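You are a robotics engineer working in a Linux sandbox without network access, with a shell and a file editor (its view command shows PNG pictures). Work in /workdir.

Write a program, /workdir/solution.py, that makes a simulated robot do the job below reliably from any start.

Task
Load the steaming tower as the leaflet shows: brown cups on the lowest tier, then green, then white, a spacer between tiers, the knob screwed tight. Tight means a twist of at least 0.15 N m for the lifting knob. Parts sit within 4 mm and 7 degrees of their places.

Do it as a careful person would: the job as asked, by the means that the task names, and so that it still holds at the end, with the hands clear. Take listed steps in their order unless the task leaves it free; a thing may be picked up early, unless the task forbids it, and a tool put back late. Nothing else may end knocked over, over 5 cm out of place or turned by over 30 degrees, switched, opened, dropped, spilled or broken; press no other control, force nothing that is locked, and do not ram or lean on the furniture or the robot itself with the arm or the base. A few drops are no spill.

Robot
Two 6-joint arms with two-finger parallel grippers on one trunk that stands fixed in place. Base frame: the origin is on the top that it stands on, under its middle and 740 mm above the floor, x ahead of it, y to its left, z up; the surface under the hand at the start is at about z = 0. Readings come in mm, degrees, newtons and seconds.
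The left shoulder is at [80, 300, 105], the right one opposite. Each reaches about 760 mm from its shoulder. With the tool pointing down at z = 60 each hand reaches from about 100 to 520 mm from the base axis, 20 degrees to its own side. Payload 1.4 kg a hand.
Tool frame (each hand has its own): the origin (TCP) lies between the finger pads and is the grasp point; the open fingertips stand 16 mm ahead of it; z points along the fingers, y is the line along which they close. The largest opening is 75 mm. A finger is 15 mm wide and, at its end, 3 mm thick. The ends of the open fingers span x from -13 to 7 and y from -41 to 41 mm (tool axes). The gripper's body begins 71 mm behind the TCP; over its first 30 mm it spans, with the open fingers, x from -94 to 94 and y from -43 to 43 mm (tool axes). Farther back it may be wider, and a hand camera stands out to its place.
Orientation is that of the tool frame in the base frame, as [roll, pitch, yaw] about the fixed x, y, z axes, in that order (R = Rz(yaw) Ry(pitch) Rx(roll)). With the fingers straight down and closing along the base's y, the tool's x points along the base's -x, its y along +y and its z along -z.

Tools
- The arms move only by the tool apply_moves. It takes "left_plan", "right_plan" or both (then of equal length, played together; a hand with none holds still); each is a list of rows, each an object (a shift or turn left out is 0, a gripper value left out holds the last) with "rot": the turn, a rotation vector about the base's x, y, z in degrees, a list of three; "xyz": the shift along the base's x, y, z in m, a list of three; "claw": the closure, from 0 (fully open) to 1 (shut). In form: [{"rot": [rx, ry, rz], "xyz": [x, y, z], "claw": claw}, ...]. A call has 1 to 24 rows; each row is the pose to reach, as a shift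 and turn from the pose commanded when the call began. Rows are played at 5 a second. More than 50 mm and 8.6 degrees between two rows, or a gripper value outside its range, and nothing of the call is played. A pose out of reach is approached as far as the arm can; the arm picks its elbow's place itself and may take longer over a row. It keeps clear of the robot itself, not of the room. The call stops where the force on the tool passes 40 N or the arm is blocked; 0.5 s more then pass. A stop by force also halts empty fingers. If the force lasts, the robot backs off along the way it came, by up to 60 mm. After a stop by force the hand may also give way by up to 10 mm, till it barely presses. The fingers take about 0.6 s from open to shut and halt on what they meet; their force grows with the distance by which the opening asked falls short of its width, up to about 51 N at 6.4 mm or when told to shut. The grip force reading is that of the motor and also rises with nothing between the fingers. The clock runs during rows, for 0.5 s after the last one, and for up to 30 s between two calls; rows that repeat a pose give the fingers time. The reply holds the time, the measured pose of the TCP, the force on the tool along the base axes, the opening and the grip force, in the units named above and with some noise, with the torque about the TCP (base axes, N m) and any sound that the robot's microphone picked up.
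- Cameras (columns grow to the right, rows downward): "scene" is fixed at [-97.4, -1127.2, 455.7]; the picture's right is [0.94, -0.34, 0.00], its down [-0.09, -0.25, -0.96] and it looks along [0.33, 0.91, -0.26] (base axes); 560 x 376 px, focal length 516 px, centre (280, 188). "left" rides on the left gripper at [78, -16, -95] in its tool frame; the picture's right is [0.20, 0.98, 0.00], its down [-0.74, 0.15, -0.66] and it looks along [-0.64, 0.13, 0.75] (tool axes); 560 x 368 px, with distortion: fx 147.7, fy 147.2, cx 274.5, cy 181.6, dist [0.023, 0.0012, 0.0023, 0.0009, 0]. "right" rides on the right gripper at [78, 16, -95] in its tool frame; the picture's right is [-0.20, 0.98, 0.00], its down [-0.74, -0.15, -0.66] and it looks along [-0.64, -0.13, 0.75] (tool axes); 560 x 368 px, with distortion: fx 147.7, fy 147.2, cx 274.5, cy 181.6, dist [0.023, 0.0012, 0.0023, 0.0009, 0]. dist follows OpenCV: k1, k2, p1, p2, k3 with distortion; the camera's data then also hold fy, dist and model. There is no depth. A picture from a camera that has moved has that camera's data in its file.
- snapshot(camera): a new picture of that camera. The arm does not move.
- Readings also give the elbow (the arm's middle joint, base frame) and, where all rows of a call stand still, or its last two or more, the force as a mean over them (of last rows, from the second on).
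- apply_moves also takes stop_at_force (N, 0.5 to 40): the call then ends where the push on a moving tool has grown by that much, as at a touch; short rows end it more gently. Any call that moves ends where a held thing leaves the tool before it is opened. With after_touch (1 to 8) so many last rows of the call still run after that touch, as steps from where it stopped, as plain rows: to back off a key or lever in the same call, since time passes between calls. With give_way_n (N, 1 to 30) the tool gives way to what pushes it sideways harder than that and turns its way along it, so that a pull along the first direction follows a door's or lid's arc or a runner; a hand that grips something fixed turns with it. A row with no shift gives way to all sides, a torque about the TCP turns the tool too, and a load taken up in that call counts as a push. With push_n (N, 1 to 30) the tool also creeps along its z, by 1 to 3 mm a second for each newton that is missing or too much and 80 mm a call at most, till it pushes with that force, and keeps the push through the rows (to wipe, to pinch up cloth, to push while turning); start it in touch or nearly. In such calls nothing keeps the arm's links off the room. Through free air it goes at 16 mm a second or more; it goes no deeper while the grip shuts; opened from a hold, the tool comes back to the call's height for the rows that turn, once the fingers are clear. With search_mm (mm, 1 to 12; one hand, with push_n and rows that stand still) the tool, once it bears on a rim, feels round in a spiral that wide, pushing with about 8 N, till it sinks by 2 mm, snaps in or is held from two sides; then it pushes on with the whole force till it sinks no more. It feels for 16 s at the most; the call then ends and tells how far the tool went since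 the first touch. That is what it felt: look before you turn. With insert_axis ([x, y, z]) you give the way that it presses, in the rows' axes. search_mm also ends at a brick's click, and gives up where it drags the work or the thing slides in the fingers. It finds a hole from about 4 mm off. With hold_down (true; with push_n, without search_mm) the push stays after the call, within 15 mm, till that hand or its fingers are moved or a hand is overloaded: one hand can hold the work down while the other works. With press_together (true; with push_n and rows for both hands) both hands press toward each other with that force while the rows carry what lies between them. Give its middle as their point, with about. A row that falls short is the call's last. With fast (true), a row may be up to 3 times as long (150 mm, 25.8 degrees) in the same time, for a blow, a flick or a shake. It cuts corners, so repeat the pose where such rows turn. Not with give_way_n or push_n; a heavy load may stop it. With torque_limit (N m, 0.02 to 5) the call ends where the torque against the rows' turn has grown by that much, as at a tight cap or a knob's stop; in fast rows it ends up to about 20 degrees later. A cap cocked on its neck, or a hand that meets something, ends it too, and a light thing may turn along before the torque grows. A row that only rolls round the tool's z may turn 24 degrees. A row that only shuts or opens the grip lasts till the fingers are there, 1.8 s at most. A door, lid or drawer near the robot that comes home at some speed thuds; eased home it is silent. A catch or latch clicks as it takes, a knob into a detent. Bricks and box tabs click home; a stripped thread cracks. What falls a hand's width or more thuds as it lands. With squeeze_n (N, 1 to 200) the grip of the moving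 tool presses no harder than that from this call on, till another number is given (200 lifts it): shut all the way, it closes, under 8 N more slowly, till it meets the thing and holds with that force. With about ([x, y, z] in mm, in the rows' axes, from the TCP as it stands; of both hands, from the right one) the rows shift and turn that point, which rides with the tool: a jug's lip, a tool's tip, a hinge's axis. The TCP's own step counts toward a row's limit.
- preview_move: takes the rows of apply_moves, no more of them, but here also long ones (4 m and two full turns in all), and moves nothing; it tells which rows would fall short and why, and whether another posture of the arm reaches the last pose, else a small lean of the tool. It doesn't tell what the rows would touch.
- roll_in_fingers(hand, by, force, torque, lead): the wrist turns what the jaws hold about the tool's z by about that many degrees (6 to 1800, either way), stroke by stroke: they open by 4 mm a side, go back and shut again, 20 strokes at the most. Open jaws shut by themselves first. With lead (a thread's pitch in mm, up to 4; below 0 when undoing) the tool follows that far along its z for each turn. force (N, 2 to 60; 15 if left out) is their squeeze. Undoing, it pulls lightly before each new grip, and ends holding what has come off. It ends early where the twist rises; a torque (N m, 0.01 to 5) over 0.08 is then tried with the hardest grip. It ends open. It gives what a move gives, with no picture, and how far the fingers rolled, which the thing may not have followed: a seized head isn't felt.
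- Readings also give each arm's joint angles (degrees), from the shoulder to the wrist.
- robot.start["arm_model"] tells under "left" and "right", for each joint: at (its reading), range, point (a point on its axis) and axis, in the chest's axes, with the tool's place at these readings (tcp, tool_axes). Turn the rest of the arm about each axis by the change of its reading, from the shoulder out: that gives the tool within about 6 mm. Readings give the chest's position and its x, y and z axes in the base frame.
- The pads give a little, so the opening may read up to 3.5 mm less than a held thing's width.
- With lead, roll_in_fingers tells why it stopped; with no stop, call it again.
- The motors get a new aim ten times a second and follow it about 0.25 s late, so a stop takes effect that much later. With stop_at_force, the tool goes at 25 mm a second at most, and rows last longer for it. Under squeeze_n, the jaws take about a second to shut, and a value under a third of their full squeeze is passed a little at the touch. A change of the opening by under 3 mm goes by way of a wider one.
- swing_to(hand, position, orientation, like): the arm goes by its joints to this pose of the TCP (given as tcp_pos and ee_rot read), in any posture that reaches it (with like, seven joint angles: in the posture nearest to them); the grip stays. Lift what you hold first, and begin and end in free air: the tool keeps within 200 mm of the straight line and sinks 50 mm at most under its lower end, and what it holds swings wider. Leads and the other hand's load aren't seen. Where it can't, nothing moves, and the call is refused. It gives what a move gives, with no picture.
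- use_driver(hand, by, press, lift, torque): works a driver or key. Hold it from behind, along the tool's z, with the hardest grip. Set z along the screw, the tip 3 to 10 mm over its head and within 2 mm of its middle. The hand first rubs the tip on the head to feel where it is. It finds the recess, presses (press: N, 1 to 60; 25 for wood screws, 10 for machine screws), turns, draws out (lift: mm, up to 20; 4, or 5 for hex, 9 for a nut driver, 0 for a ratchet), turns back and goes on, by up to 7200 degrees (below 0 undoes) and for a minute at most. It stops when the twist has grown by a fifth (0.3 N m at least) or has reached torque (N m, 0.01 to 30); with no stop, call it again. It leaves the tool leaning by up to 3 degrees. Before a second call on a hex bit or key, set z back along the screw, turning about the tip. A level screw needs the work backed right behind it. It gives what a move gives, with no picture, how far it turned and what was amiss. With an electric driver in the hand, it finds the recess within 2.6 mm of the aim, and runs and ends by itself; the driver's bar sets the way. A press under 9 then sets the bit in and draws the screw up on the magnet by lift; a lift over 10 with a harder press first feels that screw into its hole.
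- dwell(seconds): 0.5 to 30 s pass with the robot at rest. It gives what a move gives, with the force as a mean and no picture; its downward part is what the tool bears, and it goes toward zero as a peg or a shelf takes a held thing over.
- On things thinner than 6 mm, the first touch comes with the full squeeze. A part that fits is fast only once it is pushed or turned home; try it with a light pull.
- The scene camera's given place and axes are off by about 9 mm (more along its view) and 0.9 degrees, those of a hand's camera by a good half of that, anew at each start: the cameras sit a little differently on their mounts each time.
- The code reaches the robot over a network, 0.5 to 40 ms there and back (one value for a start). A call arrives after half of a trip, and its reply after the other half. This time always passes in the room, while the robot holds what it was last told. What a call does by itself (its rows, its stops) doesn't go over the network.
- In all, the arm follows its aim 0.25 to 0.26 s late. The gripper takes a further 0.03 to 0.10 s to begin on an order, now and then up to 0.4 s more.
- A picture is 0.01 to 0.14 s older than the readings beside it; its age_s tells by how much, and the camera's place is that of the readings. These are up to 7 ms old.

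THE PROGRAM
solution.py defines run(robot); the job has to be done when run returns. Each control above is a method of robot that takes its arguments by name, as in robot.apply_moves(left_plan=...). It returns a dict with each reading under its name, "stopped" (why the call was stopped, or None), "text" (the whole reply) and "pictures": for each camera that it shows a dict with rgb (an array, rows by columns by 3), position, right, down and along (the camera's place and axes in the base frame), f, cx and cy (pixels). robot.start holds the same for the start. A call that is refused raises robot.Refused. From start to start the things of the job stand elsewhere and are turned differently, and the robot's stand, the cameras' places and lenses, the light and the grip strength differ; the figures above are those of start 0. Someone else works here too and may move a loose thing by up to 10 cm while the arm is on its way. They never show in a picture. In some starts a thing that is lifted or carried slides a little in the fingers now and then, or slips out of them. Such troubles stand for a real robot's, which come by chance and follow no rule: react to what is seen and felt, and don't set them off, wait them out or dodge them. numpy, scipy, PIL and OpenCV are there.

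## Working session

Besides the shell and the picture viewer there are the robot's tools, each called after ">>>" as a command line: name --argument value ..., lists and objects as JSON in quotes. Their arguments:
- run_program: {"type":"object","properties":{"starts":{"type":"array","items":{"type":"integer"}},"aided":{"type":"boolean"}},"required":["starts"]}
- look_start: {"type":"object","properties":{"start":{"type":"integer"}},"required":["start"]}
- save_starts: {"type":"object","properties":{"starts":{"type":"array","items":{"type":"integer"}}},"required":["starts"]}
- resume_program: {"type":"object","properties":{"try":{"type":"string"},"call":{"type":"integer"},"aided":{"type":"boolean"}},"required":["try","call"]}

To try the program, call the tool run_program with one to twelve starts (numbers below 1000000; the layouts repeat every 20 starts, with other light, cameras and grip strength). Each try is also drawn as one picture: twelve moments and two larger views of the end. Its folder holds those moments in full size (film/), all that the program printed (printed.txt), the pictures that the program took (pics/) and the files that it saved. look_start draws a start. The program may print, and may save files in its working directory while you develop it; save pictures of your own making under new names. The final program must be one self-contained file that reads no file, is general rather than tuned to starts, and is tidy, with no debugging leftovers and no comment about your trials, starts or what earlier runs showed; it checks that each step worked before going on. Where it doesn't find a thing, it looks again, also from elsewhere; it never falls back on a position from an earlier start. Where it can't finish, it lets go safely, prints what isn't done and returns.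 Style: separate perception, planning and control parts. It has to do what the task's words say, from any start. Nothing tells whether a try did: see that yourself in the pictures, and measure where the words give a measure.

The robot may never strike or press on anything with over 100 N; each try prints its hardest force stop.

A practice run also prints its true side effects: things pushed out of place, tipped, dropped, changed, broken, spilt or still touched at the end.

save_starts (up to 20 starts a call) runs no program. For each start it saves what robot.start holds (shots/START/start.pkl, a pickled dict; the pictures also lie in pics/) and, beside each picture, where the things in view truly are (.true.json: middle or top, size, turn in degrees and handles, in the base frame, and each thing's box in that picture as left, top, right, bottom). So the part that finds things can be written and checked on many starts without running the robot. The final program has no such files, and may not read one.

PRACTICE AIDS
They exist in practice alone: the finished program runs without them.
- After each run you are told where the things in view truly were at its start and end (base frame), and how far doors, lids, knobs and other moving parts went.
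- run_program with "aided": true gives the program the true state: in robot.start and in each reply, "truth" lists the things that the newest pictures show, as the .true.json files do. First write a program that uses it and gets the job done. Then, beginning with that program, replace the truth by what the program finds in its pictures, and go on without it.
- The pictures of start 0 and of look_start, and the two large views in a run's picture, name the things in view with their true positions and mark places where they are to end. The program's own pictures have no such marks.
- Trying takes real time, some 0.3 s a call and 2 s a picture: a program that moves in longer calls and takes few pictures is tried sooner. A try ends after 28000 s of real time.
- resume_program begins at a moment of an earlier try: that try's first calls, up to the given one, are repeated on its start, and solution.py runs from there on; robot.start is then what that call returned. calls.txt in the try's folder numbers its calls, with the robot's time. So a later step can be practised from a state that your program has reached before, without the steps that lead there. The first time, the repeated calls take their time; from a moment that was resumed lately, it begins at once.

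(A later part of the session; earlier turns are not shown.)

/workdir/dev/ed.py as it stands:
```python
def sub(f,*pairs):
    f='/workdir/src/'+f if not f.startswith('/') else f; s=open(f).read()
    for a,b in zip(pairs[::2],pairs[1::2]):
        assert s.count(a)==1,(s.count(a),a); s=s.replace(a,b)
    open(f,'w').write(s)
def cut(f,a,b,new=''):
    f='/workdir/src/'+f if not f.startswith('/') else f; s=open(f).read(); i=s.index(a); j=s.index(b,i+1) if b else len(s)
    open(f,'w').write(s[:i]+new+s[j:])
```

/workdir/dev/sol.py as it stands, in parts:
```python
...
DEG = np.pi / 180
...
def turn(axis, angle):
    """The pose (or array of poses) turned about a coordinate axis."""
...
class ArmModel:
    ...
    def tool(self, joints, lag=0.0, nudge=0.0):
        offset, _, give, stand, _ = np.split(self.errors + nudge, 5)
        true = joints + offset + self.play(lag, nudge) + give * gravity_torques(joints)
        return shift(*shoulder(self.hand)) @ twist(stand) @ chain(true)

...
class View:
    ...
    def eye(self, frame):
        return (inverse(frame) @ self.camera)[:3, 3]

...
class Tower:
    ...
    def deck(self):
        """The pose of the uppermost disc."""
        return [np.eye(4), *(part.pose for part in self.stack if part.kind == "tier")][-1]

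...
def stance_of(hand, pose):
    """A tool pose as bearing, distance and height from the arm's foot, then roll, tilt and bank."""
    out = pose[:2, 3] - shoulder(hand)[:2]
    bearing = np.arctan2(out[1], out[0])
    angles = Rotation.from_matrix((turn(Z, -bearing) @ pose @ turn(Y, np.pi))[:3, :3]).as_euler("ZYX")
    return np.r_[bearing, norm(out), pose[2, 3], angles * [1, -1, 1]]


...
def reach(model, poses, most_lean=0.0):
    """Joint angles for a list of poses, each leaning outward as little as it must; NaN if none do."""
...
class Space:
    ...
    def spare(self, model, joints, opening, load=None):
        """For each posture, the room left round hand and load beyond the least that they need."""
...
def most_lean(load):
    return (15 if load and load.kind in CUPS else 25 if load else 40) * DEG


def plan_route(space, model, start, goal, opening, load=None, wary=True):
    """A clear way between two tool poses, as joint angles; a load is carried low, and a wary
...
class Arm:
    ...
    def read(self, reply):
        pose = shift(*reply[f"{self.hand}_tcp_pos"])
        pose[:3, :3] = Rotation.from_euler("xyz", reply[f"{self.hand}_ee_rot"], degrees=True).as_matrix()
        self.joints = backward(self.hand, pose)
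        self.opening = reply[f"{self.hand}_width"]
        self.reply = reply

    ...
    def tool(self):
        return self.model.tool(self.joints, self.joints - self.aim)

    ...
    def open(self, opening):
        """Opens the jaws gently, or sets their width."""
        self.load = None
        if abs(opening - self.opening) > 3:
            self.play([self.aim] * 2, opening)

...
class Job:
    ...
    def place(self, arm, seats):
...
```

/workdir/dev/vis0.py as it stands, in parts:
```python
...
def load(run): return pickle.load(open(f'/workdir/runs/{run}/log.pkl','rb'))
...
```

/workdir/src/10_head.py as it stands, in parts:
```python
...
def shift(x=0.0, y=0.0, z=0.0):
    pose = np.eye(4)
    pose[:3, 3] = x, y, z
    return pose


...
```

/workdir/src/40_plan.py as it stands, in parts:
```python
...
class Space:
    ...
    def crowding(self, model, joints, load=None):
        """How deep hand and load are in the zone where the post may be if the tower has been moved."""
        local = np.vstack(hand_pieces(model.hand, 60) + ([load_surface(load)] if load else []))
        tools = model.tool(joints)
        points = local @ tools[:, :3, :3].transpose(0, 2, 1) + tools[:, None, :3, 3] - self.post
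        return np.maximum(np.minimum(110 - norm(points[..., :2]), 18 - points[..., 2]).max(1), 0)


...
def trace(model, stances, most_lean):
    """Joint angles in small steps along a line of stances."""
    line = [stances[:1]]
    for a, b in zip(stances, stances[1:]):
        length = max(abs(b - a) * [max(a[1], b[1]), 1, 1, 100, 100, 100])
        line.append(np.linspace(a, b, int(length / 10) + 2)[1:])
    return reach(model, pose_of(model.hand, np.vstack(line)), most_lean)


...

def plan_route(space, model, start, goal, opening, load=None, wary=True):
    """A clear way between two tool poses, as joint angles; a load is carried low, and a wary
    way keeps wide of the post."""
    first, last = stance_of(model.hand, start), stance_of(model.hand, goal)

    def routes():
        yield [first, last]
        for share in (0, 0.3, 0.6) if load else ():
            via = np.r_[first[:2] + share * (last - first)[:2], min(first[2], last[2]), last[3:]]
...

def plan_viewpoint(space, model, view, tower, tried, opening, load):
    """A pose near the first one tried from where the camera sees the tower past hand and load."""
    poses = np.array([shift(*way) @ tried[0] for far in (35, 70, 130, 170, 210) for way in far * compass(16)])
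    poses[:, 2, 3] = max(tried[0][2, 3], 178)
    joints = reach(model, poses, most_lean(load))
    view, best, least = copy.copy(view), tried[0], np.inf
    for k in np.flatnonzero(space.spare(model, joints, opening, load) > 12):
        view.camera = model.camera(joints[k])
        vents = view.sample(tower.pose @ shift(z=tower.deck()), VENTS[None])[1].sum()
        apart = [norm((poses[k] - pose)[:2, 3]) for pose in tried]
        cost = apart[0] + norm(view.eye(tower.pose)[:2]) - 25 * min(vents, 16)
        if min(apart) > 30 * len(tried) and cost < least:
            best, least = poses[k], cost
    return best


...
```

```bash
cd /workdir/dev; ls; cat dry.py lk.py devsol.py wrap.py build.py ed.py
```

```text
__pycache__
avg.npy
build.py
cal0.py
cal1.py
cal2.py
cal3.py
cams.py
col.py
devsol.py
discs.pkl
dry.py
dv.py
ed.py
ex1.py
fing.py
fing0.py
fit0.py
hands.pkl
jd.py
jd2.py
jd3.py
jd4.py
jd5.py
k1.py
k2.py
kin0.py
lib0.py
lk.py
mont.py
ov.py
s1.py
sol.py
t1.pkl
t1.py
t10.py
t11.py
t12.py
t13.py
t2.pkl
t2.py
t3.pkl
t3.py
t4.pkl
t4.py
t5.py
t6.py
t7.py
t8.py
t9.pkl
t9.py
tilts.py
v1.py
v2.py
vis0.py
wrap.py
"""Dry run: planning + control code with a kinematic fake robot and stubbed perception."""
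import sys,pickle,time,traceback,sol
from sol import *
np.set_printoptions(precision=1,suppress=True,linewidth=220)
class Fake:
    class Refused(Exception): pass
    def __init__(s):
        s.q={h:backward(h,lookout(h,*PARK)@turn(Y,-0.05)) for h in SIDE}; s.cmd={h:forward(h,s.q[h]) for h in SIDE}; s.w={h:75. for h in SIDE}; s.t=0; s.n=0; s.turned=0
        s.start=s.reply(); s.start['pictures']={h:dict(f=147.7,cx=274.5,cy=181.6) for h in SIDE}
    def reply(s,stop=None):
        r=dict(stopped=stop,text='',time_s=s.t); s.n+=1
        for h in SIDE:
            T=forward(h,s.q[h]); r[h+'_tcp_pos']=T[:3,3]; r[h+'_ee_rot']=Rotation.from_matrix(T[:3,:3]).as_euler('xyz',degrees=True); r[h+'_width']=s.w[h]; r[h+'_torque']=[0,0,0.8*(s.turned>6.5*2*np.pi)]
        return r
    def swing_to(s,hand,position,orientation):
        T=shift(*position); T[:3,:3]=Rotation.from_euler('xyz',orientation,degrees=True).as_matrix(); s.go(hand,T); s.t+=1; return s.reply()
    def go(s,h,T):
        s.cmd[h]=T; aim=backward(h,T); a=s.job.arms[h]; m,half=a.band(aim); m=m-a.bias; half=half-a.drag; s.q[h]=np.clip(s.q[h],aim-m-half,aim-m+half)
    def apply_moves(s,left_plan=None,right_plan=None,**o):
        h='left' if left_plan else 'right'; rows=left_plan or right_plan; T0=s.cmd[h]; assert len(rows)<=24
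        for r in rows:
            T=T0.copy(); T[:3,3]+=np.array(r.get('xyz',[0,0,0]))*1000; T[:3,:3]=Rotation.from_rotvec(r.get('rot',[0,0,0]),degrees=True).as_matrix()@T0[:3,:3]
            g=gap(s.cmd[h],T); assert norm(g[:3])<50 and norm(g[3:])<8.6*DEG; s.go(h,T); s.t+=.2
            if 'claw' in r: s.w[h]=75*(1-r['claw']) or GRIPS[s.kind].width-.5
            if s.kind=='knob' and s.w[h]<30: s.turned+=norm(g[3:])
        s.t+=.5; return s.reply()
class V:
    def __getattr__(s,n): return lambda *a,**k:None
Job.look=lambda s,a:V(); World.update=lambda s,v:list(s.candidates); Tower.track=lambda *a,**k:20
sol.refit=lambda v,k,p,*a:p
Tower.inspect=lambda s,v,p:p.pose
sol.measure_hold=lambda v,l,t,*a:l.pose
W=pickle.load(open(sys.argv[3] if len(sys.argv)>3 else 't9.pkl','rb'))
for name,(w,M) in list(W.items())[int(sys.argv[1]):int(sys.argv[2])]:
    R=Fake(); t0=time.time()
    def survey(job):
        R.job=job; job.world=w; job.models=M
        for h in SIDE: job.arms[h].model=M[h]
    add=getattr(Job,'add0',Job.add); Job.add0=add; Job.survey=survey
    def add2(job,kind): R.kind=kind; R.t0=R.t; return add(job,kind)
    Job.add=add2
    try: run(R)
    except Exception: traceback.print_exc(limit=-4)
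    print(name,len(w.tower.stack),'sim %.0f knob %.0f calls %d cpu %.0f'%(R.t,R.t-R.t0,R.n,time.time()-t0),flush=True)
import pickle,sys,numpy as np,cv2
from sol import *
from vis0 import mont
np.set_printoptions(precision=2,suppress=True,linewidth=220)
def looks(run):
    f=open(f'/workdir/runs/{run}/looks.pkl','rb'); out=[]
    while 1:
        try: out.append(pickle.load(f))
        except Exception as e: return out
def sheet(ims,cols,fn,scale=1):
    ims=[cv2.resize(i,None,fx=scale,fy=scale,interpolation=cv2.INTER_CUBIC) for i in ims]
    while len(ims)%cols: ims.append(ims[0]*0)
    cv2.imwrite('/workdir/v/'+fn,np.vstack([np.hstack(ims[k:k+cols]) for k in range(0,len(ims),cols)])[...,::-1])
def lab(im,t):
    im=np.ascontiguousarray(im).copy(); cv2.putText(im,str(t),(4,14),0,0.45,(255,255,0)); return im
def zoom(v,T,size=70,n=280,gain=150,gamma=1.0):
    c=v.camera[:3,3]; z=(T-c)/norm(T-c); x=np.cross(z,[0,0,1]); x/=norm(x); y=np.cross(z,x)
    g=np.linspace(-size/2,size/2,n); rgb,seen=v.sample(np.eye(4),T+g[None,:,None]*x+g[:,None,None]*y,cv2.INTER_CUBIC)
    im=np.ascontiguousarray(np.clip(np.maximum(rgb,0)**gamma*gain,0,255).astype(np.uint8))
    def px(P):
        r=P-c; r=r/(r@z)[...,None]*norm(T-c); return (np.stack([r@x,r@y],-1)/size+.5)*(n-1)
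    return im,px
def dots(im,P,c=(255,0,0)):
    for p in np.reshape(P,(-1,2)): cv2.circle(im,tuple((p*16).astype(int)),12,c,-1,cv2.LINE_AA,4)
def calls(run,upto=10**9):
    f=open(f'/workdir/runs/{run}/calls.pkl','rb'); out=[]
    while len(out)<=upto:
        try: out.append(pickle.load(f))
        except Exception as e: break
    return out
import glob,os
NAME={'bean':CUPS[0],'pand':CUPS[1],'shri':CUPS[2],'cup ':'tier','tier':'spacer','lift':'knob','towe':'base'}
def index(d):
    if not os.path.exists(d+'/idx.pkl'):
        f=open(d+'/looks.pkl','rb'); out=[]
        while 1:
            o=f.tell()
            try: l=pickle.load(f)
            except Exception: break
            a=l['job'].arms[l['shot'].hand]; out.append(dict(o=o,n=l['n'],tag=l['tag'],load=a.load and a.load.kind,stack=len(l['job'].world.tower.stack)))
        pickle.dump(out,open(d+'/idx.pkl','wb'))
    return pickle.load(open(d+'/idx.pkl','rb'))
def each(batch,want=lambda i:True):
    for d in sorted(glob.glob('/workdir/runs/%s*'%batch)):
        f=open(d+'/looks.pkl','rb')
        for i in index(d):
            i['run']=int(d.split('start')[1])
            if want(i): f.seek(i['o']); l=pickle.load(f); l['run']=i['run']; l['dir']=d; yield l
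def one(batch,run,n): return next(each(batch+'_start%d'%run,lambda i:i['n']==n))
def true(l,kind,near):
    T=[t for t in l['truth'] or [] if NAME.get(t['name'][:4])==kind]
    t=min(T,key=lambda t:norm(np.subtract(t['centre'],near)),default=None)
    return t if t and norm(np.subtract(t['centre'],near)[:2])<30 else None
if __name__=='__main__':
    L={l['n']:l for l in looks(sys.argv[1])}
    sheet([lab(L[int(n)]['shot'].rgb,n) for n in sys.argv[2:]],min(3,len(sys.argv)-2),'lk.png')
import sys, traceback; sys.path.insert(0,'/workdir/dev')
import wrap, sol
def run(robot):
    try: sol.run(wrap.install(robot))
    except Exception as e:
        wrap.LOG.write(traceback.format_exc()); wrap.LOG.flush(); raise SystemExit('crash: %r'%e)
"""Dev only: logs calls, pictures and the program's state."""
import pickle,time,copy,functools,traceback,numpy as np,cv2,sol
from sol import *
np.set_printoptions(precision=1,suppress=True,linewidth=220)
class Proxy:
    def __init__(s,r): s.r=r; s.start=r.start; s.Refused=r.Refused; s.n=0; s.f=open('calls.pkl','wb'); s.truth=r.start.get('truth'); s.t=0; pickle.dump(('start',{},dict(r.start)),s.f)
    def __getattr__(s,name):
        def call(**kw):
            r=getattr(s.r,name)(**kw); s.n+=1; s.t=r.get('time_s',s.t)
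            if name=='snapshot': s.truth=r.get('truth')
            pickle.dump((name,kw,dict(r)),s.f); s.f.flush()
            for l in r['text'].split('\n'):
                if r.get('stopped') and l.startswith('time'): say('STOPPED',r['stopped'],[(k,r[k]) for k in r if k.endswith(('torque','width'))])
                if 'sound' in l.lower() or 'heard' in l.lower(): say('SOUND',l)
            return r
        return call
P=None;LOG=None;JOB=None
def say(*a): print('[%d %.0f]'%(P.n,P.t),*a,file=LOG,flush=True)
def v6(T): return np.r_[T[:3,3],Rotation.from_matrix(T[:3,:3]).as_rotvec(degrees=True)]
def hook(o,name,after=None,before=None):
    f=getattr(o,name,None)
    if f is None: return
    def g(*a,**k):
        b=before(*a,**k) if before else None
        try: r=f(*a,**k)
        except Hitch as e:
            if not hasattr(e,'said'): say('HITCH in',name,e); e.said=1
            raise
        if after: after(r,b,*a,**k)
        return r
    setattr(o,name,g)
def freeze(job):
    j=copy.copy(job); j.arms={h:copy.copy(a) for h,a in job.arms.items()}
    for a in j.arms.values(): a.robot=None; a.reply={k:v for k,v in a.reply.items() if k!='pictures'}
    j.active=job.active and j.arms[job.active.hand]; j.world=copy.copy(job.world); j.world.room=None; j.robot=None
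    return j
def install(robot,log='log.txt'):
    global P,LOG
    P=robot if type(robot).__name__=='Replay' else Proxy(robot); LOG=open(log,'w'); looks=open('looks.pkl','wb')
    def looked(v,b,job,arm):
        tag=[f.name for f in traceback.extract_stack() if f.filename.endswith('sol.py')][2:]
        pickle.dump(dict(n=P.n,shot=arm.last_shot,tag='/'.join(tag),job=freeze(job),truth=P.truth),looks); looks.flush()
    hook(Arm,'shoot',lambda r,b,a:setattr(a,'last_shot',r)); hook(Job,'look',looked)
    def surveyed(r,b,job):
        room=copy.copy(job.world.room); room.cells=room.unknown=None; room.distance=room.distance.astype(np.float32); pickle.dump(room,open('room.pkl','wb')); say('tower',v6(job.world.tower.pose),{k:len(job.world.loose(k)) for k in World.COUNT})
    hook(Job,'survey',surveyed)
    hook(Planner,'choose',lambda m,b,p:say('PLAN',p.kind,m.hand,'cost %.0f'%m.cost,m.part and m.part.pose[:2,3],m.hold is not None and 'tilt %d'%round(np.arcsin(-m.hold[0,2])/DEG),'seat',None if m.seat is None else m.seat[:3,3],'spot',None if m.spot is None else m.spot[:2,3]))
    hook(Arm,'glide',lambda r,b,a,pose,*x,**k:say('  glide z%.1f'%pose[2,3],'miss',r[:3],r[3:]/DEG,'F',np.array(a.reply.get(a.hand+'_mean force',0)),'w',a.opening))
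    hook(Arm,'close',lambda r,b,a,*x:say('  closed',a.opening,a.reply[a.hand+'_grasp_force']))
    hook(Job,'check_load',lambda r,b,j,a:say('  hold',a.load.pose[:3,3],'d',(a.load.pose-b)[:3,3],v6(a.load.pose@inverse(b))[3:],'w',a.opening),lambda j,a:a.load.pose.copy())
    hook(Tower,'track',lambda r,b,t,*x,**k:say('  track',r,np.r_[(t.pose-b)[:2,3],wrap(yaw_of(t.pose)-yaw_of(b))/DEG]),lambda t,*x,**k:t.pose.copy())
    for n in ('travel','pick','bring','confirm','screw','set_down','thread','lower'): hook(Job,n)
    def tr(p,r=100): return [(x['name'][:6],*np.round(np.subtract(x['centre'],[p[0],p[1],0]),1).tolist(),x['yaw'],x.get('tilt')) for x in P.truth or [] if norm(np.subtract(x['centre'][:2],p[:2]))<r]
    def placed(r,b,j,a,*x):
        p=j.world.tower.pose@j.world.tower.stack[-1].pose; say('PLACED',j.world.tower.stack[-1].kind,tr(p[:3,3],20))
    hook(Job,'place',placed)
    hook(Job,'search',None,lambda j,k:say('SEARCH',k)); hook(Job,'recover',None,lambda *x:say('RECOVER'))
    F=lambda a:np.array(a.reply.get(a.hand+'_mean force',a.reply[a.hand+'_wrist_force']))
    hook(Arm,'nod',lambda r,b,a,by,**k:say('  nod %.1f moved'%by,(a.tool-b)[:3,3],'F',F(a)),lambda a,*x,**k:a.tool)
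    hook(Arm,'feel_down',lambda r,b,a:say('  FEEL moved',(a.tool-b)[:3,3]),lambda a,*x,**k:a.tool)
    hook(Arm,'wind',lambda r,b,a,t,*x:say('  wind',r,'of',5*len(t)-5,'did %.0f'%((yaw_of(b)-yaw_of(a.tool))/DEG%360),'z %.1f'%a.tool[2,3],'F',F(a),'T',a.reply[a.hand+'_torque'][2],'lag6 %.1f'%((a.aim-a.joints)[5]/DEG),(np.array(x[0][-15:])*100).astype(int),[t for t in tr(a.tool[:3,3],20) if t[0] in('tower ','liftin')]),lambda a,*x,**k:a.tool)
    return P
import glob,sys
def text(): return ''.join(open(f).read() for f in sorted(glob.glob('/workdir/src/*.py'))).rstrip()+'\n'
if __name__=='__main__':
    open('/workdir/dev/sol.py','w').write(text())
    if len(sys.argv)>1: open('/workdir/solution.py','w').write(text())
def sub(f,*pairs):
    f='/workdir/src/'+f if not f.startswith('/') else f; s=open(f).read()
    for a,b in zip(pairs[::2],pairs[1::2]):
        assert s.count(a)==1,(s.count(a),a); s=s.replace(a,b)
    open(f,'w').write(s)
def cut(f,a,b,new=''):
    f='/workdir/src/'+f if not f.startswith('/') else f; s=open(f).read(); i=s.index(a); j=s.index(b,i+1) if b else len(s)
    open(f,'w').write(s[:i]+new+s[j:])
```

```bash
cd /workdir/dev; python - <<'E'
from ed import *
sub('40_plan.py','tower.pose @ shift(z=tower.deck())','tower.pose @ tower.deck()')
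sub('/workdir/dev/dry.py','Tower.inspect=lambda s,v,p:p.pose','Tower.play=0.0')
sub('/workdir/dev/lk.py','import glob,os','import glob,os\nTower.play=0.0')
E
python build.py; (timeout 550 python dry.py 0 5 > /tmp/d1.txt 2>&1 &  timeout 550 python dry.py 5 10 > /tmp/d2.txt 2>&1; wait); tail -n 30 /tmp/d1.txt /tmp/d2.txt
```

```text
==> /tmp/d1.txt <==
green cup: no clear way was found
006_start20 17 sim 819 knob 377 calls 442 cpu 51
006_start22 17 sim 765 knob 370 calls 419 cpu 44
green cup: no clear way was found
006_start24 17 sim 814 knob 378 calls 461 cpu 46
green cup: no clear way was found
green cup: no clear way was found
006_start26 17 sim 857 knob 370 calls 455 cpu 50
006_start27 17 sim 737 knob 372 calls 415 cpu 41

==> /tmp/d2.txt <==
green cup: no clear way was found
006_start28 17 sim 809 knob 372 calls 440 cpu 60
006_start31 17 sim 797 knob 388 calls 440 cpu 47
006_start34 17 sim 861 knob 375 calls 453 cpu 47
006_start36 17 sim 768 knob 364 calls 422 cpu 39
green cup: no clear way was found
006_start38 17 sim 818 knob 394 calls 465 cpu 52
```

```bash
cd /workdir/dev; cat > dbg.py <<'E'
import sys,sol,traceback,pickle
from sol import *
pr=sol.plan_route; n=0
def pr2(*a,**k):
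    global n
    r=pr(*a,**k)
    if r is None:
        print([f.name for f in traceback.extract_stack()][-5:], a[1].hand); s=stance_of(a[1].hand,a[2]); g=stance_of(a[1].hand,a[3]); U=[DEG,1,1,DEG,DEG,DEG]; print(s/U,g/U,a[4],a[5] and a[5].kind)
        J=reach(a[1],np.array([a[2],a[3]]),most_lean(a[5])); print(J/DEG,a[0].spare(a[1],J,a[4],a[5]))
        pickle.dump(a,open('/tmp/route%s_%d.pkl'%(sys.argv[1],n),'wb')); n+=1
    return r
sol.plan_route=pr2
exec(open('dry.py').read())
E
(timeout 550 python dbg.py 0 4 > /tmp/d1.txt 2>&1 &  timeout 550 python dbg.py 5 6 > /tmp/d2.txt 2>&1; timeout 550 python dbg.py 9 10 >> /tmp/d2.txt 2>&1; wait); tail -n 40 /tmp/d1.txt /tmp/d2.txt
```

```text
==> /tmp/d1.txt <==
['add', 'place', 'bring', 'travel', 'pr2'] right
[   6.6  522.9   76.5 -119.1  -10.5   -0. ] [ 66.5 437.4 121.8  91.7 -10.4  -0.3] 51.5 green cup
[[ -0.7  49.1  47.6  75.5  -9.  111.6]
 [ 78.   40.5  51.   85.5  10.3 -80.6]] [42.9  9.9]
green cup: no clear way was found
006_start20 17 sim 819 knob 377 calls 442 cpu 50
006_start22 17 sim 765 knob 370 calls 419 cpu 45
['add', 'place', 'bring', 'travel', 'pr2'] right
[  -5.9  530.3   76.3 -121.6  -20.     0.1] [ 47.5 404.2 121.7  91.7 -20.    0.1] 51.5 green cup
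[[-15.   52.3  46.1  75.  -16.4 115.2]
 [ 60.8  34.1  65.8  84.8  20.3 -76.4]] [43.  15.5]
green cup: no clear way was found
006_start24 17 sim 814 knob 378 calls 461 cpu 50
['add', 'place', 'bring', 'travel', 'pr2'] right
[  11.5  489.1   76.5 -116.4   -5.1    0.2] [ 80.3 451.3 121.8 112.9  -5.   -0.1] 51.5 green cup
[[   4.9   47.3   49.9   81.2   -5.7  107.8]
 [  86.7   37.3   55.9   85.2    3.2 -108.6]] [42.5  2.6]
green cup: no clear way was found
['add', 'place', 'bring', 'travel', 'pr2'] right
[ 11.5 489.   76.5 115.9  -5.1  -0.2] [ 80.3 451.4 121.8 112.7  -5.    0.1] 51.5 green cup
[[  17.7   47.5   49.5   81.4    3.6 -111.8]
 [  86.7   37.6   55.3   85.6    3.2 -108.4]] [42.9  2.7]
green cup: no clear way was found
006_start26 17 sim 857 knob 370 calls 455 cpu 53

==> /tmp/d2.txt <==
['add', 'place', 'bring', 'travel', 'pr2'] right
[  33.4  528.8   76.3 -123.6  -20.2   -0.1] [ 68.7 477.8 121.2 118.9 -20.4   0.3] 51.5 green cup
[[  24.    49.2   51.4   71.   -17.4  114.8]
 [  80.3   37.6   60.3   75.6   20.3 -109.2]] [30.4 15.5]
green cup: no clear way was found
006_start28 17 sim 809 knob 372 calls 440 cpu 52
['add', 'place', 'bring', 'travel', 'pr2'] right
[  -3.2  546.9   76.3 -124.2  -20.2    0.1] [ 46.7 407.4 121.7  92.9 -20.4   0.2] 51.5 green cup
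[[-12.7  51.   47.9  70.  -18.2 114.7]
 [ 61.4  33.2  67.2  81.6  19.1 -78.8]] [42.9 15.5]
green cup: no clear way was found
006_start38 17 sim 818 knob 394 calls 465 cpu 56
```

```bash
cd /workdir/dev; cat > dbg2.py <<'E'
import sys,sol,pickle,glob
from sol import *
np.set_printoptions(precision=0,suppress=True,linewidth=220)
tr=sol.trace;U=[DEG,1,1,DEG,DEG,DEG]
for f in ['/tmp/route0_0.pkl','/tmp/route0_1.pkl','/tmp/route0_3.pkl']:
    a=pickle.load(open(f,'rb')); print(f,'post',stance_of('right',shift(*a[0].post)@turn(Y,np.pi))[:3]/U[:3])
    def t2(m,st,l):
        J=tr(m,st,l); sp=a[0].spare(m,J,a[4],a[5]); bad=np.isnan(J).any(1); k=np.where(bad,99,sp).argmin()
        print(len(st),st[len(st)//2][1:3],'nan',bad.sum(),np.flatnonzero(bad)[:1],'of',len(J),'min spare %.0f'%sp[k],k,stance_of('right',m.tool(J[k]))/U); return J
    sol.trace=t2; plan_route(*a)
E
python dbg2.py | awk 'NR<45 || NR%3==0' | cut -c1-130 | head -90
```

```text
/tmp/route0_0.pkl post [ 63. 392. 132.]
2 [437. 122.] nan 21 [19] of 56 min spare -0 17 [ 25. 496.  91. -53.  -2.  12.]
3 [523.  77.] nan 23 [10] of 93 min spare -0 39 [  9. 520.  78.  91. -11.  -5.]
4 [523. 122.] nan 23 [10] of 98 min spare 7 96 [ 65. 439. 122.  92. -10.  -0.]
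3 [497.  77.] nan 19 [11] of 75 min spare 1 65 [ 56. 452. 111.  92. -10.  -0.]
4 [497. 122.] nan 19 [11] of 80 min spare 7 78 [ 65. 439. 122.  92. -10.  -0.]
3 [472.  77.] nan 16 [12] of 58 min spare -5 49 [ 57. 451. 104.  92. -10.  -0.]
4 [472. 122.] nan 16 [12] of 63 min spare 6 10 [ 16. 509.  77. -61.  -4.  11.]
6 [437. 122.] nan 28 [19] of 63 min spare 7 58 [ 64. 441. 122.  84. -10.  -2.]
4 [437. 122.] nan 28 [19] of 62 min spare 7 58 [ 64. 441. 122.  84. -10.  -2.]
6 [523. 122.] nan 25 [12] of 100 min spare 7 97 [ 65. 439. 122.  92. -10.  -0.]
6 [437. 100.] nan 0 [] of 104 min spare -7 65 [  66.  437.  100. -108.  -10.   -0.]
6 [437. 135.] nan 32 [19] of 66 min spare 10 60 [ 64. 441. 135.  83. -10.  -4.]
4 [437. 135.] nan 32 [18] of 64 min spare 10 59 [ 64. 441. 135.  83. -10.  -4.]
6 [437. 170.] nan 41 [18] of 72 min spare 10 71 [ 66. 437. 122.  92. -10.  -0.]
4 [437. 170.] nan 41 [18] of 71 min spare 10 70 [ 66. 437. 122.  92. -10.  -0.]
6 [437. 200.] nan 49 [17] of 78 min spare 10 77 [ 66. 437. 122.  92. -10.  -0.]
4 [437. 200.] nan 49 [17] of 77 min spare 10 76 [ 66. 437. 122.  92. -10.  -0.]
6 [400. 122.] nan 0 [] of 63 min spare -7 55 [ 64. 400. 122.  82. -10.  -0.]
4 [400. 122.] nan 0 [] of 60 min spare -7 53 [ 64. 400. 122.  82. -10.  -0.]
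6 [400. 122.] nan 0 [] of 100 min spare -7 96 [ 66. 409. 122.  92. -10.  -0.]
6 [400. 100.] nan 0 [] of 100 min spare -7 96 [ 66. 409. 105.  92. -10.  -0.]
6 [400. 135.] nan 0 [] of 64 min spare -7 55 [ 64. 400. 135.  82. -10.  -0.]
4 [400. 135.] nan 0 [] of 60 min spare -7 53 [ 64. 400. 135.  82. -10.  -0.]
6 [400. 170.] nan 14 [33] of 67 min spare 3 55 [ 64. 400. 170.  81.  -9.  -6.]
4 [400. 170.] nan 14 [31] of 61 min spare 0 57 [ 66. 415. 151.  91. -10.  -2.]
6 [400. 200.] nan 25 [27] of 70 min spare 10 69 [ 66. 437. 122.  92. -10.  -0.]
4 [400. 200.] nan 25 [25] of 64 min spare 7 59 [ 66. 419. 161.  91. -11.  -4.]
6 [320. 122.] nan 0 [] of 74 min spare -7 69 [ 66. 408. 122.  92. -10.  -0.]
4 [320. 122.] nan 0 [] of 71 min spare -7 67 [ 66. 408. 122.  92. -10.  -0.]
6 [320. 122.] nan 0 [] of 108 min spare -7 104 [ 66. 408. 122.  92. -10.  -0.]
6 [320. 100.] nan 0 [] of 108 min spare -7 104 [ 66. 408. 116.  92. -10.  -0.]
6 [320. 135.] nan 0 [] of 75 min spare -4 69 [ 66. 408. 135.  92. -10.  -0.]
4 [320. 135.] nan 0 [] of 71 min spare -7 67 [ 66. 408. 125.  92. -10.  -0.]
6 [320. 170.] nan 0 [] of 78 min spare 5 67 [ 66. 389. 170.  91. -10.  -3.]
4 [320. 170.] nan 0 [] of 71 min spare -4 67 [ 66. 408. 134.  92. -10.  -0.]
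6 [320. 200.] nan 10 [40] of 81 min spare 10 80 [ 66. 437. 122.  92. -10.  -0.]
4 [320. 200.] nan 10 [38] of 71 min spare -4 67 [ 66. 408. 141.  92. -10.  -0.]
6 [240. 122.] nan 0 [] of 90 min spare -7 85 [ 66. 408. 122.  92. -10.  -0.]
4 [240. 122.] nan 0 [] of 87 min spare -7 83 [ 66. 408. 122.  92. -10.  -0.]
6 [240. 122.] nan 0 [] of 116 min spare -7 112 [ 66. 408. 122.  92. -10.  -0.]
6 [240. 100.] nan 0 [] of 116 min spare -7 112 [ 66. 408. 119.  92. -10.  -0.]
6 [240. 135.] nan 0 [] of 91 min spare -4 85 [ 66. 408. 135.  92. -10.  -0.]
4 [240. 135.] nan 0 [] of 87 min spare -7 83 [ 66. 408. 124.  92. -10.  -0.]
6 [240. 170.] nan 0 [] of 94 min spare 1 68 [ 66. 240. 170.  92. -10.  -0.]
4 [240. 200.] nan 0 [] of 87 min spare -4 83 [ 66. 408. 134.  92. -10.  -0.]
6 [170. 122.] nan 0 [] of 122 min spare -8 118 [ 66. 408. 122.  92. -10.  -0.]
4 [170. 135.] nan 0 [] of 101 min spare -8 97 [ 66. 408. 123.  92. -10.  -0.]
6 [170. 200.] nan 28 [43] of 111 min spare -6 80 [ 66. 220. 199.  91. -11.  -6.]
2 [404. 122.] nan 31 [11] of 51 min spare 2 42 [ 39. 424. 114.  54. -12. -13.]
3 [492.  76.] nan 28 [7] of 72 min spare -10 35 [  9. 495.  76.  71. -16. -14.]
4 [455. 122.] nan 25 [8] of 61 min spare 6 57 [ 44. 413. 122.  92. -20.   0.]
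6 [530. 122.] nan 40 [9] of 96 min spare -5 49 [ -1. 518. 122.  86. -20. -16.]
4 [404. 135.] nan 36 [14] of 59 min spare 11 51 [ 42. 417. 135.  67. -16. -12.]
6 [404. 200.] nan 46 [16] of 73 min spare 15 72 [ 48. 404. 122.  92. -20.   0.]
4 [400. 122.] nan 18 [27] of 54 min spare -4 47 [ 40. 400. 122.  61. -15. -10.]
6 [400. 135.] nan 20 [27] of 57 min spare -3 49 [ 42. 400. 135.  66. -16. -10.]
4 [400. 170.] nan 26 [23] of 58 min spare 12 49 [ 43. 400. 170.  71. -16. -14.]
6 [320. 122.] nan 0 [] of 72 min spare -3 56 [ 40. 320. 122.  63. -19.  -3.]
6 [320. 100.] nan 0 [] of 103 min spare -11 81 [ 48. 320. 100.  23. -12.  -4.]
6 [320. 170.] nan 20 [35] of 76 min spare 15 69 [ 48. 395. 170.  90. -20.  -6.]
4 [320. 200.] nan 26 [31] of 70 min spare 3 66 [ 48. 376. 148.  91. -20.  -1.]
6 [240. 122.] nan 0 [] of 112 min spare -3 107 [ 48. 366. 122.  92. -20.   0.]
4 [240. 135.] nan 0 [] of 86 min spare -3 81 [ 48. 366. 125.  92. -20.   0.]
6 [240. 200.] nan 27 [40] of 95 min spare 15 94 [ 48. 404. 122.  92. -20.   0.]
4 [170. 122.] nan 0 [] of 100 min spare -3 95 [ 48. 365. 122.  92. -20.   0.]
6 [170. 135.] nan 0 [] of 103 min spare 1 96 [ 48. 365. 135.  92. -20.   0.]
4 [170. 170.] nan 24 [47] of 100 min spare -3 95 [ 48. 365. 130.  92. -20.   0.]
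/tmp/route0_3.pkl post [ 74. 461. 132.]
4 [489. 122.] nan 0 [] of 66 min spare -8 57 [ 71. 456. 122. 113.  -5.  -0.]
3 [466.  76.] nan 0 [] of 60 min spare -12 47 [ 66. 459.  98. 113.  -5.   0.]
4 [451. 122.] nan 0 [] of 66 min spare -8 56 [ 71. 456. 122. 113.  -5.  -0.]
6 [451. 135.] nan 0 [] of 70 min spare -7 61 [ 74. 455. 135. 113.  -6.  -2.]
4 [451. 170.] nan 0 [] of 75 min spare 2 72 [ 80. 451. 141. 113.  -6.  -2.]
6 [400. 122.] nan 0 [] of 71 min spare -3 63 [ 80. 400. 122. 113.  -5.   0.]
6 [400. 100.] nan 0 [] of 69 min spare -3 62 [ 80. 400. 100. 113.  -5.   0.]
6 [400. 170.] nan 0 [] of 76 min spare -2 65 [ 80. 409. 170. 112.  -6.  -3.]
4 [400. 200.] nan 0 [] of 71 min spare -3 62 [ 80. 400. 200. 112.  -8.  -7.]
6 [320. 122.] nan 0 [] of 75 min spare -21 60 [ 80. 320. 122. 113.  -5.   0.]
4 [320. 135.] nan 0 [] of 71 min spare -21 56 [ 80. 320. 135. 113.  -5.   0.]
6 [320. 200.] nan 0 [] of 83 min spare -23 62 [ 80. 320. 200. 112.  -7.  -4.]
4 [240. 122.] nan 0 [] of 77 min spare -35 58 [ 80. 278. 122. 113.  -5.   0.]
6 [240. 135.] nan 0 [] of 85 min spare -35 64 [ 80. 278. 135. 113.  -5.   0.]
4 [240. 170.] nan 0 [] of 77 min spare -35 58 [ 80. 278. 161. 113.  -5.   0.]
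6 [170. 122.] nan 0 [] of 89 min spare -35 69 [ 80. 277. 122. 113.  -5.   0.]
6 [170. 100.] nan 0 [] of 87 min spare -35 68 [ 80. 277. 108. 113.  -5.   0.]
6 [170. 170.] nan 0 [] of 94 min spare -35 70 [ 80. 277. 170. 113.  -5.   0.]
4 [170. 200.] nan 0 [] of 83 min spare -35 64 [ 80. 277. 170. 113.  -5.   0.]
```

```bash
cd /workdir/dev; python - <<'E'
from ed import *
cut('40_plan.py','def plan_route(','def plan_viewpoint','''def routes(first, last):
    """Lines of stances that lead from one stance to another."""
    yield [first, last]
    for share in (0, 0.3, 0.6):
        via = np.r_[first[:2] + share * (last - first)[:2], min(first[2], last[2]), last[3:]]
        yield [first, via, last]
        yield [first, via, np.r_[via[:2], last[2:]], last]
    for inward, low in itertools.product((600, 400, 320, 240, 170), (0, 100, 135, 170, 200)):
        high = max(low, first[2], last[2])
        ends = [np.r_[end[:2], max(end[2], min(high, 720 - 1.2 * end[1])), end[3:]] for end in (first, last)]
        inner = [np.r_[end[0], np.clip(end[1], 170, inward), high, end[3:]] for end in (first, last)]
        if low in (0, high):
            yield [first, ends[0], *inner, ends[1], last]
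            yield [first, *inner, last]
        else:
            # Some turns of the hand are within the wrist's range only low down.
            turns = [[np.r_[place[:2], low, end[3:]] for end in (first, last)] for place in inner]
            yield [first, *turns[0], np.r_[inner[0][:3], last[3:]], inner[1], last]
            yield [first, inner[0], np.r_[inner[1][:3], first[3:]], *turns[1], last]


def plan_route(space, model, start, goal, opening, load=None, wary=True):
    """A clear way between two tool poses, as joint angles; a load is carried low, and a wary
    way keeps wide of the post. If need be, it begins and ends with a step aside."""
    first, last = stance_of(model.hand, start), stance_of(model.hand, goal)
    best, least = None, np.inf
    for asides in itertools.product((0, -70, 70), repeat=2):
        for route in routes(*(end + np.eye(6)[0] * aside / end[1] for end, aside in zip((first, last), asides))):
            joints = trace(model, np.array([first, *route, last]), most_lean(load))[1:]
            if np.isnan(joints).any():
                continue
            cost = np.maximum(model.tool(joints)[:, 2, 3] * bool(load) / 80, 1) ** 2
            cost = cost.sum() + wary * space.crowding(model, joints, load).sum() / 10
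            if cost < least:
                spare = space.spare(model, joints, opening, load)
                steps = np.arange(len(joints))
                wanted = np.minimum(np.minimum(spare[0] + 2 * steps, spare[-1] + 2 * steps[::-1]), 18)
                cost += 3 * np.maximum(wanted - spare, 0).sum()
                if cost < least and (spare > np.minimum(wanted - 3, 5)).all():
                    best, least = joints, cost
        if best is not None and asides[1] >= 0:
            break
    return best


''')
sub('40_plan.py','line.append(np.linspace(a, b, int(length / 10) + 2)[1:])','line.append(np.linspace(a, b, int(np.ceil(length / 10)) + 1)[1:])',
 '''    line = [stances[:1]]
''','''    line = []
''','np.vstack(line)), most_lean)','np.vstack([*line, stances[-1:]])), most_lean)',
'np.array([first, *route, last]), most_lean(load))[1:]','np.array([first, *route, last]), most_lean(load))')
E
python build.py; (timeout 550 python dbg.py 0 5 > /tmp/d1.txt 2>&1 &  timeout 550 python dbg.py 5 10 > /tmp/d2.txt 2>&1; wait); tail -n 30 /tmp/d1.txt /tmp/d2.txt; grep -h -B1 "left the tool" /workdir/runs/013*/log.txt | cut -c1-120
```

```text
==> /tmp/d1.txt <==
['add', 'place', 'bring', 'travel', 'pr2'] right
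[   6.6  522.9   76.5 -119.1  -10.5   -0. ] [ 66.5 437.4 121.8  91.7 -10.4  -0.3] 51.5 green cup
[[ -0.7  49.1  47.6  75.5  -9.  111.6]
 [ 78.   40.5  51.   85.5  10.3 -80.6]] [42.9  9.9]
green cup: no clear way was found
006_start20 17 sim 813 knob 374 calls 441 cpu 58
006_start22 17 sim 765 knob 369 calls 419 cpu 39
006_start24 17 sim 782 knob 378 calls 438 cpu 42
['add', 'place', 'bring', 'travel', 'pr2'] right
[  11.5  489.1   76.5 -116.4   -5.1    0.2] [ 80.3 451.3 121.8 112.9  -5.   -0.1] 51.5 green cup
[[   4.9   47.3   49.9   81.2   -5.7  107.8]
 [  86.7   37.3   55.9   85.2    3.2 -108.6]] [42.5  2.6]
green cup: no clear way was found
['add', 'place', 'bring', 'travel', 'pr2'] right
[ 11.5 489.   76.5 115.9  -5.1  -0.2] [ 80.3 451.4 121.8 112.7  -5.    0.1] 51.5 green cup
[[  17.7   47.5   49.5   81.4    3.6 -111.8]
 [  86.7   37.6   55.3   85.6    3.2 -108.4]] [42.9  2.7]
green cup: no clear way was found
006_start26 17 sim 856 knob 370 calls 455 cpu 77
006_start27 17 sim 736 knob 372 calls 416 cpu 34

==> /tmp/d2.txt <==
['add', 'place', 'bring', 'travel', 'pr2'] right
[  33.4  528.8   76.3 -123.6  -20.2   -0.1] [ 68.7 477.8 121.2 118.9 -20.4   0.3] 51.5 green cup
[[  24.    49.2   51.4   71.   -17.4  114.8]
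 [  80.3   37.6   60.3   75.6   20.3 -109.2]] [30.4 15.5]
green cup: no clear way was found
006_start28 17 sim 811 knob 373 calls 442 cpu 55
006_start31 17 sim 795 knob 386 calls 439 cpu 41
006_start34 17 sim 866 knob 378 calls 456 cpu 45
006_start36 17 sim 765 knob 364 calls 421 cpu 37
006_start38 17 sim 789 knob 393 calls 440 cpu 41
[121 190]   hold [ 0.4 -0.1  5.8] d [ 0.  -0.1 -0. ] [-0.7  1.4  0. ] w 50.4
[122 192] STOPPED stopped in row 7 (right hand): the held thing left the tool; the commanded pose is now the measured on
[122 192] HITCH in travel stopped in row 7 (right hand): the held thing left the tool; the commanded pose is now the mea
--
[89 144]   hold [-1.7 -0.   5.7] d [-0.  -0.  -0.1] [-0.1  1.2 -0. ] w 51.0
[90 146] STOPPED stopped in row 9 (right hand): the held thing left the tool; the commanded pose is now the measured one
[90 146] SOUND heard: thud
[90 146] HITCH in travel stopped in row 9 (right hand): the held thing left the tool; the commanded pose is now the meas
--
[406 608]   hold [-0.   1.1  7. ] d [2.2 1.1 1.2] [-4.3 -7.2  0.2] w 51.1
[407 611] STOPPED stopped in row 10 (right hand): the held thing left the tool; the commanded pose is now the measured o
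[407 611] SOUND heard: thud
[407 611] HITCH in travel stopped in row 10 (right hand): the held thing left the tool; the commanded pose is now the me
```

```bash
cd /workdir/dev; cat > dbg2.py <<'E'
import sys,sol,pickle,glob
from sol import *
np.set_printoptions(precision=0,suppress=True,linewidth=220)
tr=sol.trace;U=[DEG,1,1,DEG,DEG,DEG]
for f in ['/tmp/route0_0.pkl','/tmp/route0_2.pkl','/tmp/route5_0.pkl']:
    a=pickle.load(open(f,'rb')); print(f,'post',stance_of('right',shift(*a[0].post)@turn(Y,np.pi))[:3]/U[:3]); out=[]
    def t2(m,st,l):
        J=tr(m,st,l); bad=np.isnan(J).any(1)
        if not bad.any(): sp=a[0].spare(m,J,a[4],a[5]); out.append((sp.min(),st/U,sp))
        return J
    sol.trace=t2; plan_route(*a)
    for o in sorted(out,key=lambda o:-o[0])[:1]: print(*o,sep='\n')
E
python dbg2.py
```

```text
/tmp/route0_0.pkl post [ 63. 392. 132.]
4.7396087646484375
[[   7.  523.   77. -119.  -11.   -0.]
 [   7.  523.   77. -119.  -11.   -0.]
 [   7.  523.   93. -119.  -11.   -0.]
 [   7.  320.  170. -119.  -11.   -0.]
 [  66.  320.  170.   92.  -10.   -0.]
 [  66.  437.  170.   92.  -10.   -0.]
 [  66.  437.  122.   92.  -10.   -0.]
 [  66.  437.  122.   92.  -10.   -0.]]
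[ 51.  59.  63.  66.  63.  61.  61.  55.  59.  62.  66.  70.  73.  77.  81.  85.  88.  92.  96.  99. 103. 107. 110. 110. 110. 110. 110. 110. 110. 110. 110. 110. 110. 110. 109. 109. 109. 100.  92.  86.  85.  77.  72.
  71.  66.  59.  59.  59.  56.  54.  54.  53.  49.  44.  38.  35.  34.  33.  36.  26.  29.  23.  17.  17.  13.   5.   5.   7.  11.  15.  15.  19.  18.  14.  13.  12.  10.  10.]
/tmp/route0_2.pkl post [ 74. 461. 132.]
1.6236724853515625
[[ 11. 489.  76. 116.  -5.  -0.]
 [ 11. 489.  76. 116.  -5.  -0.]
 [ 11. 489. 133. 116.  -5.  -0.]
 [ 11. 489. 170. 116.  -5.  -0.]
 [ 80. 451. 170. 113.  -5.   0.]
 [ 80. 451. 170. 113.  -5.   0.]
 [ 80. 451. 122. 113.  -5.   0.]
 [ 80. 451. 122. 113.  -5.   0.]]
[ 51.  54.  57.  66.  68.  72.  82.  90. 100. 109. 109. 109. 109. 109. 109. 109. 109. 109. 109. 109. 108. 107. 106. 106. 107. 109. 109. 109. 109. 108. 107. 107. 107. 107. 107. 107. 107. 107. 107. 106.  98.  90.  82.
  78.  77.  71.  70.  61.  60.  59.  59.  56.  54.  49.  46.  38.  32.  23.  17.  16.   7.   5.   4.   4.   4.   5.  14.   8.   3.   2.   2.   2.   2.   3.   3.]
/tmp/route5_0.pkl post [ 63. 499. 132.]
1.6326874414853858
[[  33.  529.   76. -124.  -20.   -0.]
 [  33.  529.   76. -124.  -20.   -0.]
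 [  33.  529.   85. -124.  -20.   -0.]
 [  33.  320.  121. -124.  -20.   -0.]
 [  69.  320.  121.  119.  -20.    0.]
 [  69.  478.  121.  119.  -20.    0.]
 [  69.  478.  121.  119.  -20.    0.]
 [  69.  478.  121.  119.  -20.    0.]]
[39. 37. 33. 32. 33. 35. 37. 38. 40. 42. 43. 45. 52. 60. 60. 60. 62. 64. 68. 72. 73. 73. 70. 66. 63. 62. 62. 62. 62. 62. 62. 62. 62. 61. 61. 61. 61. 60. 60. 60. 60. 59. 59. 59. 59. 59. 60. 60. 60. 59. 55. 55. 55. 55.
 56. 53. 41. 31. 23. 18. 17. 15.  9.  3.  2.  4.  7. 11. 15. 16. 19. 22. 23. 24. 25. 25. 25. 25. 25. 20. 16. 16.]
```

```bash
cd /workdir/dev; python - <<'E'
from ed import *
sub('40_plan.py','''                cost += 3 * np.maximum(wanted - spare, 0).sum()
                if cost < least and (spare > np.minimum(wanted - 3, 5)).all():
                    best, least = joints, cost
        if best is not None and asides[1] >= 0:
            break
''','''                cost += 3 * np.maximum(wanted - spare, 0).sum() + cramped * (spare < np.minimum(wanted - 3, 5)).any()
                if cost < least and (spare > np.minimum(wanted - 3, 0)).all():
                    best, least = joints, cost
        if least < cramped and asides[1] >= 0:
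            break
''','''    best, least = None, np.inf
    for asides in''','''    best, least, cramped = None, np.inf, 2000
    for asides in''')
E
python build.py; (timeout 550 python dbg.py 0 4 > /tmp/d1.txt 2>&1 &  timeout 550 python dbg.py 5 8 > /tmp/d2.txt 2>&1; wait); tail -n 30 /tmp/d1.txt /tmp/d2.txt; cat /workdir/solution.py
```

```text
==> /tmp/d1.txt <==
006_start20 17 sim 800 knob 374 calls 430 cpu 53
006_start22 17 sim 765 knob 369 calls 419 cpu 35
006_start24 17 sim 782 knob 378 calls 438 cpu 40
['add', 'place', 'bring', 'travel', 'pr2'] right
[  11.5  489.1   76.5 -116.4   -5.1    0.2] [ 80.3 451.3 121.8 112.9  -5.   -0.1] 51.5 green cup
[[   4.9   47.3   49.9   81.2   -5.7  107.8]
 [  86.7   37.3   55.9   85.2    3.2 -108.6]] [42.5  2.6]
green cup: no clear way was found
006_start26 17 sim 829 knob 370 calls 440 cpu 85

==> /tmp/d2.txt <==
006_start28 17 sim 794 knob 373 calls 429 cpu 51
006_start31 17 sim 795 knob 386 calls 439 cpu 40
006_start34 17 sim 866 knob 378 calls 456 cpu 46
import sys, traceback; sys.path.insert(0,'/workdir/dev')
import wrap, sol
def run(robot):
    try: sol.run(wrap.install(robot))
    except Exception as e:
        wrap.LOG.write(traceback.format_exc()); wrap.LOG.flush(); raise SystemExit('crash: %r'%e)
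```

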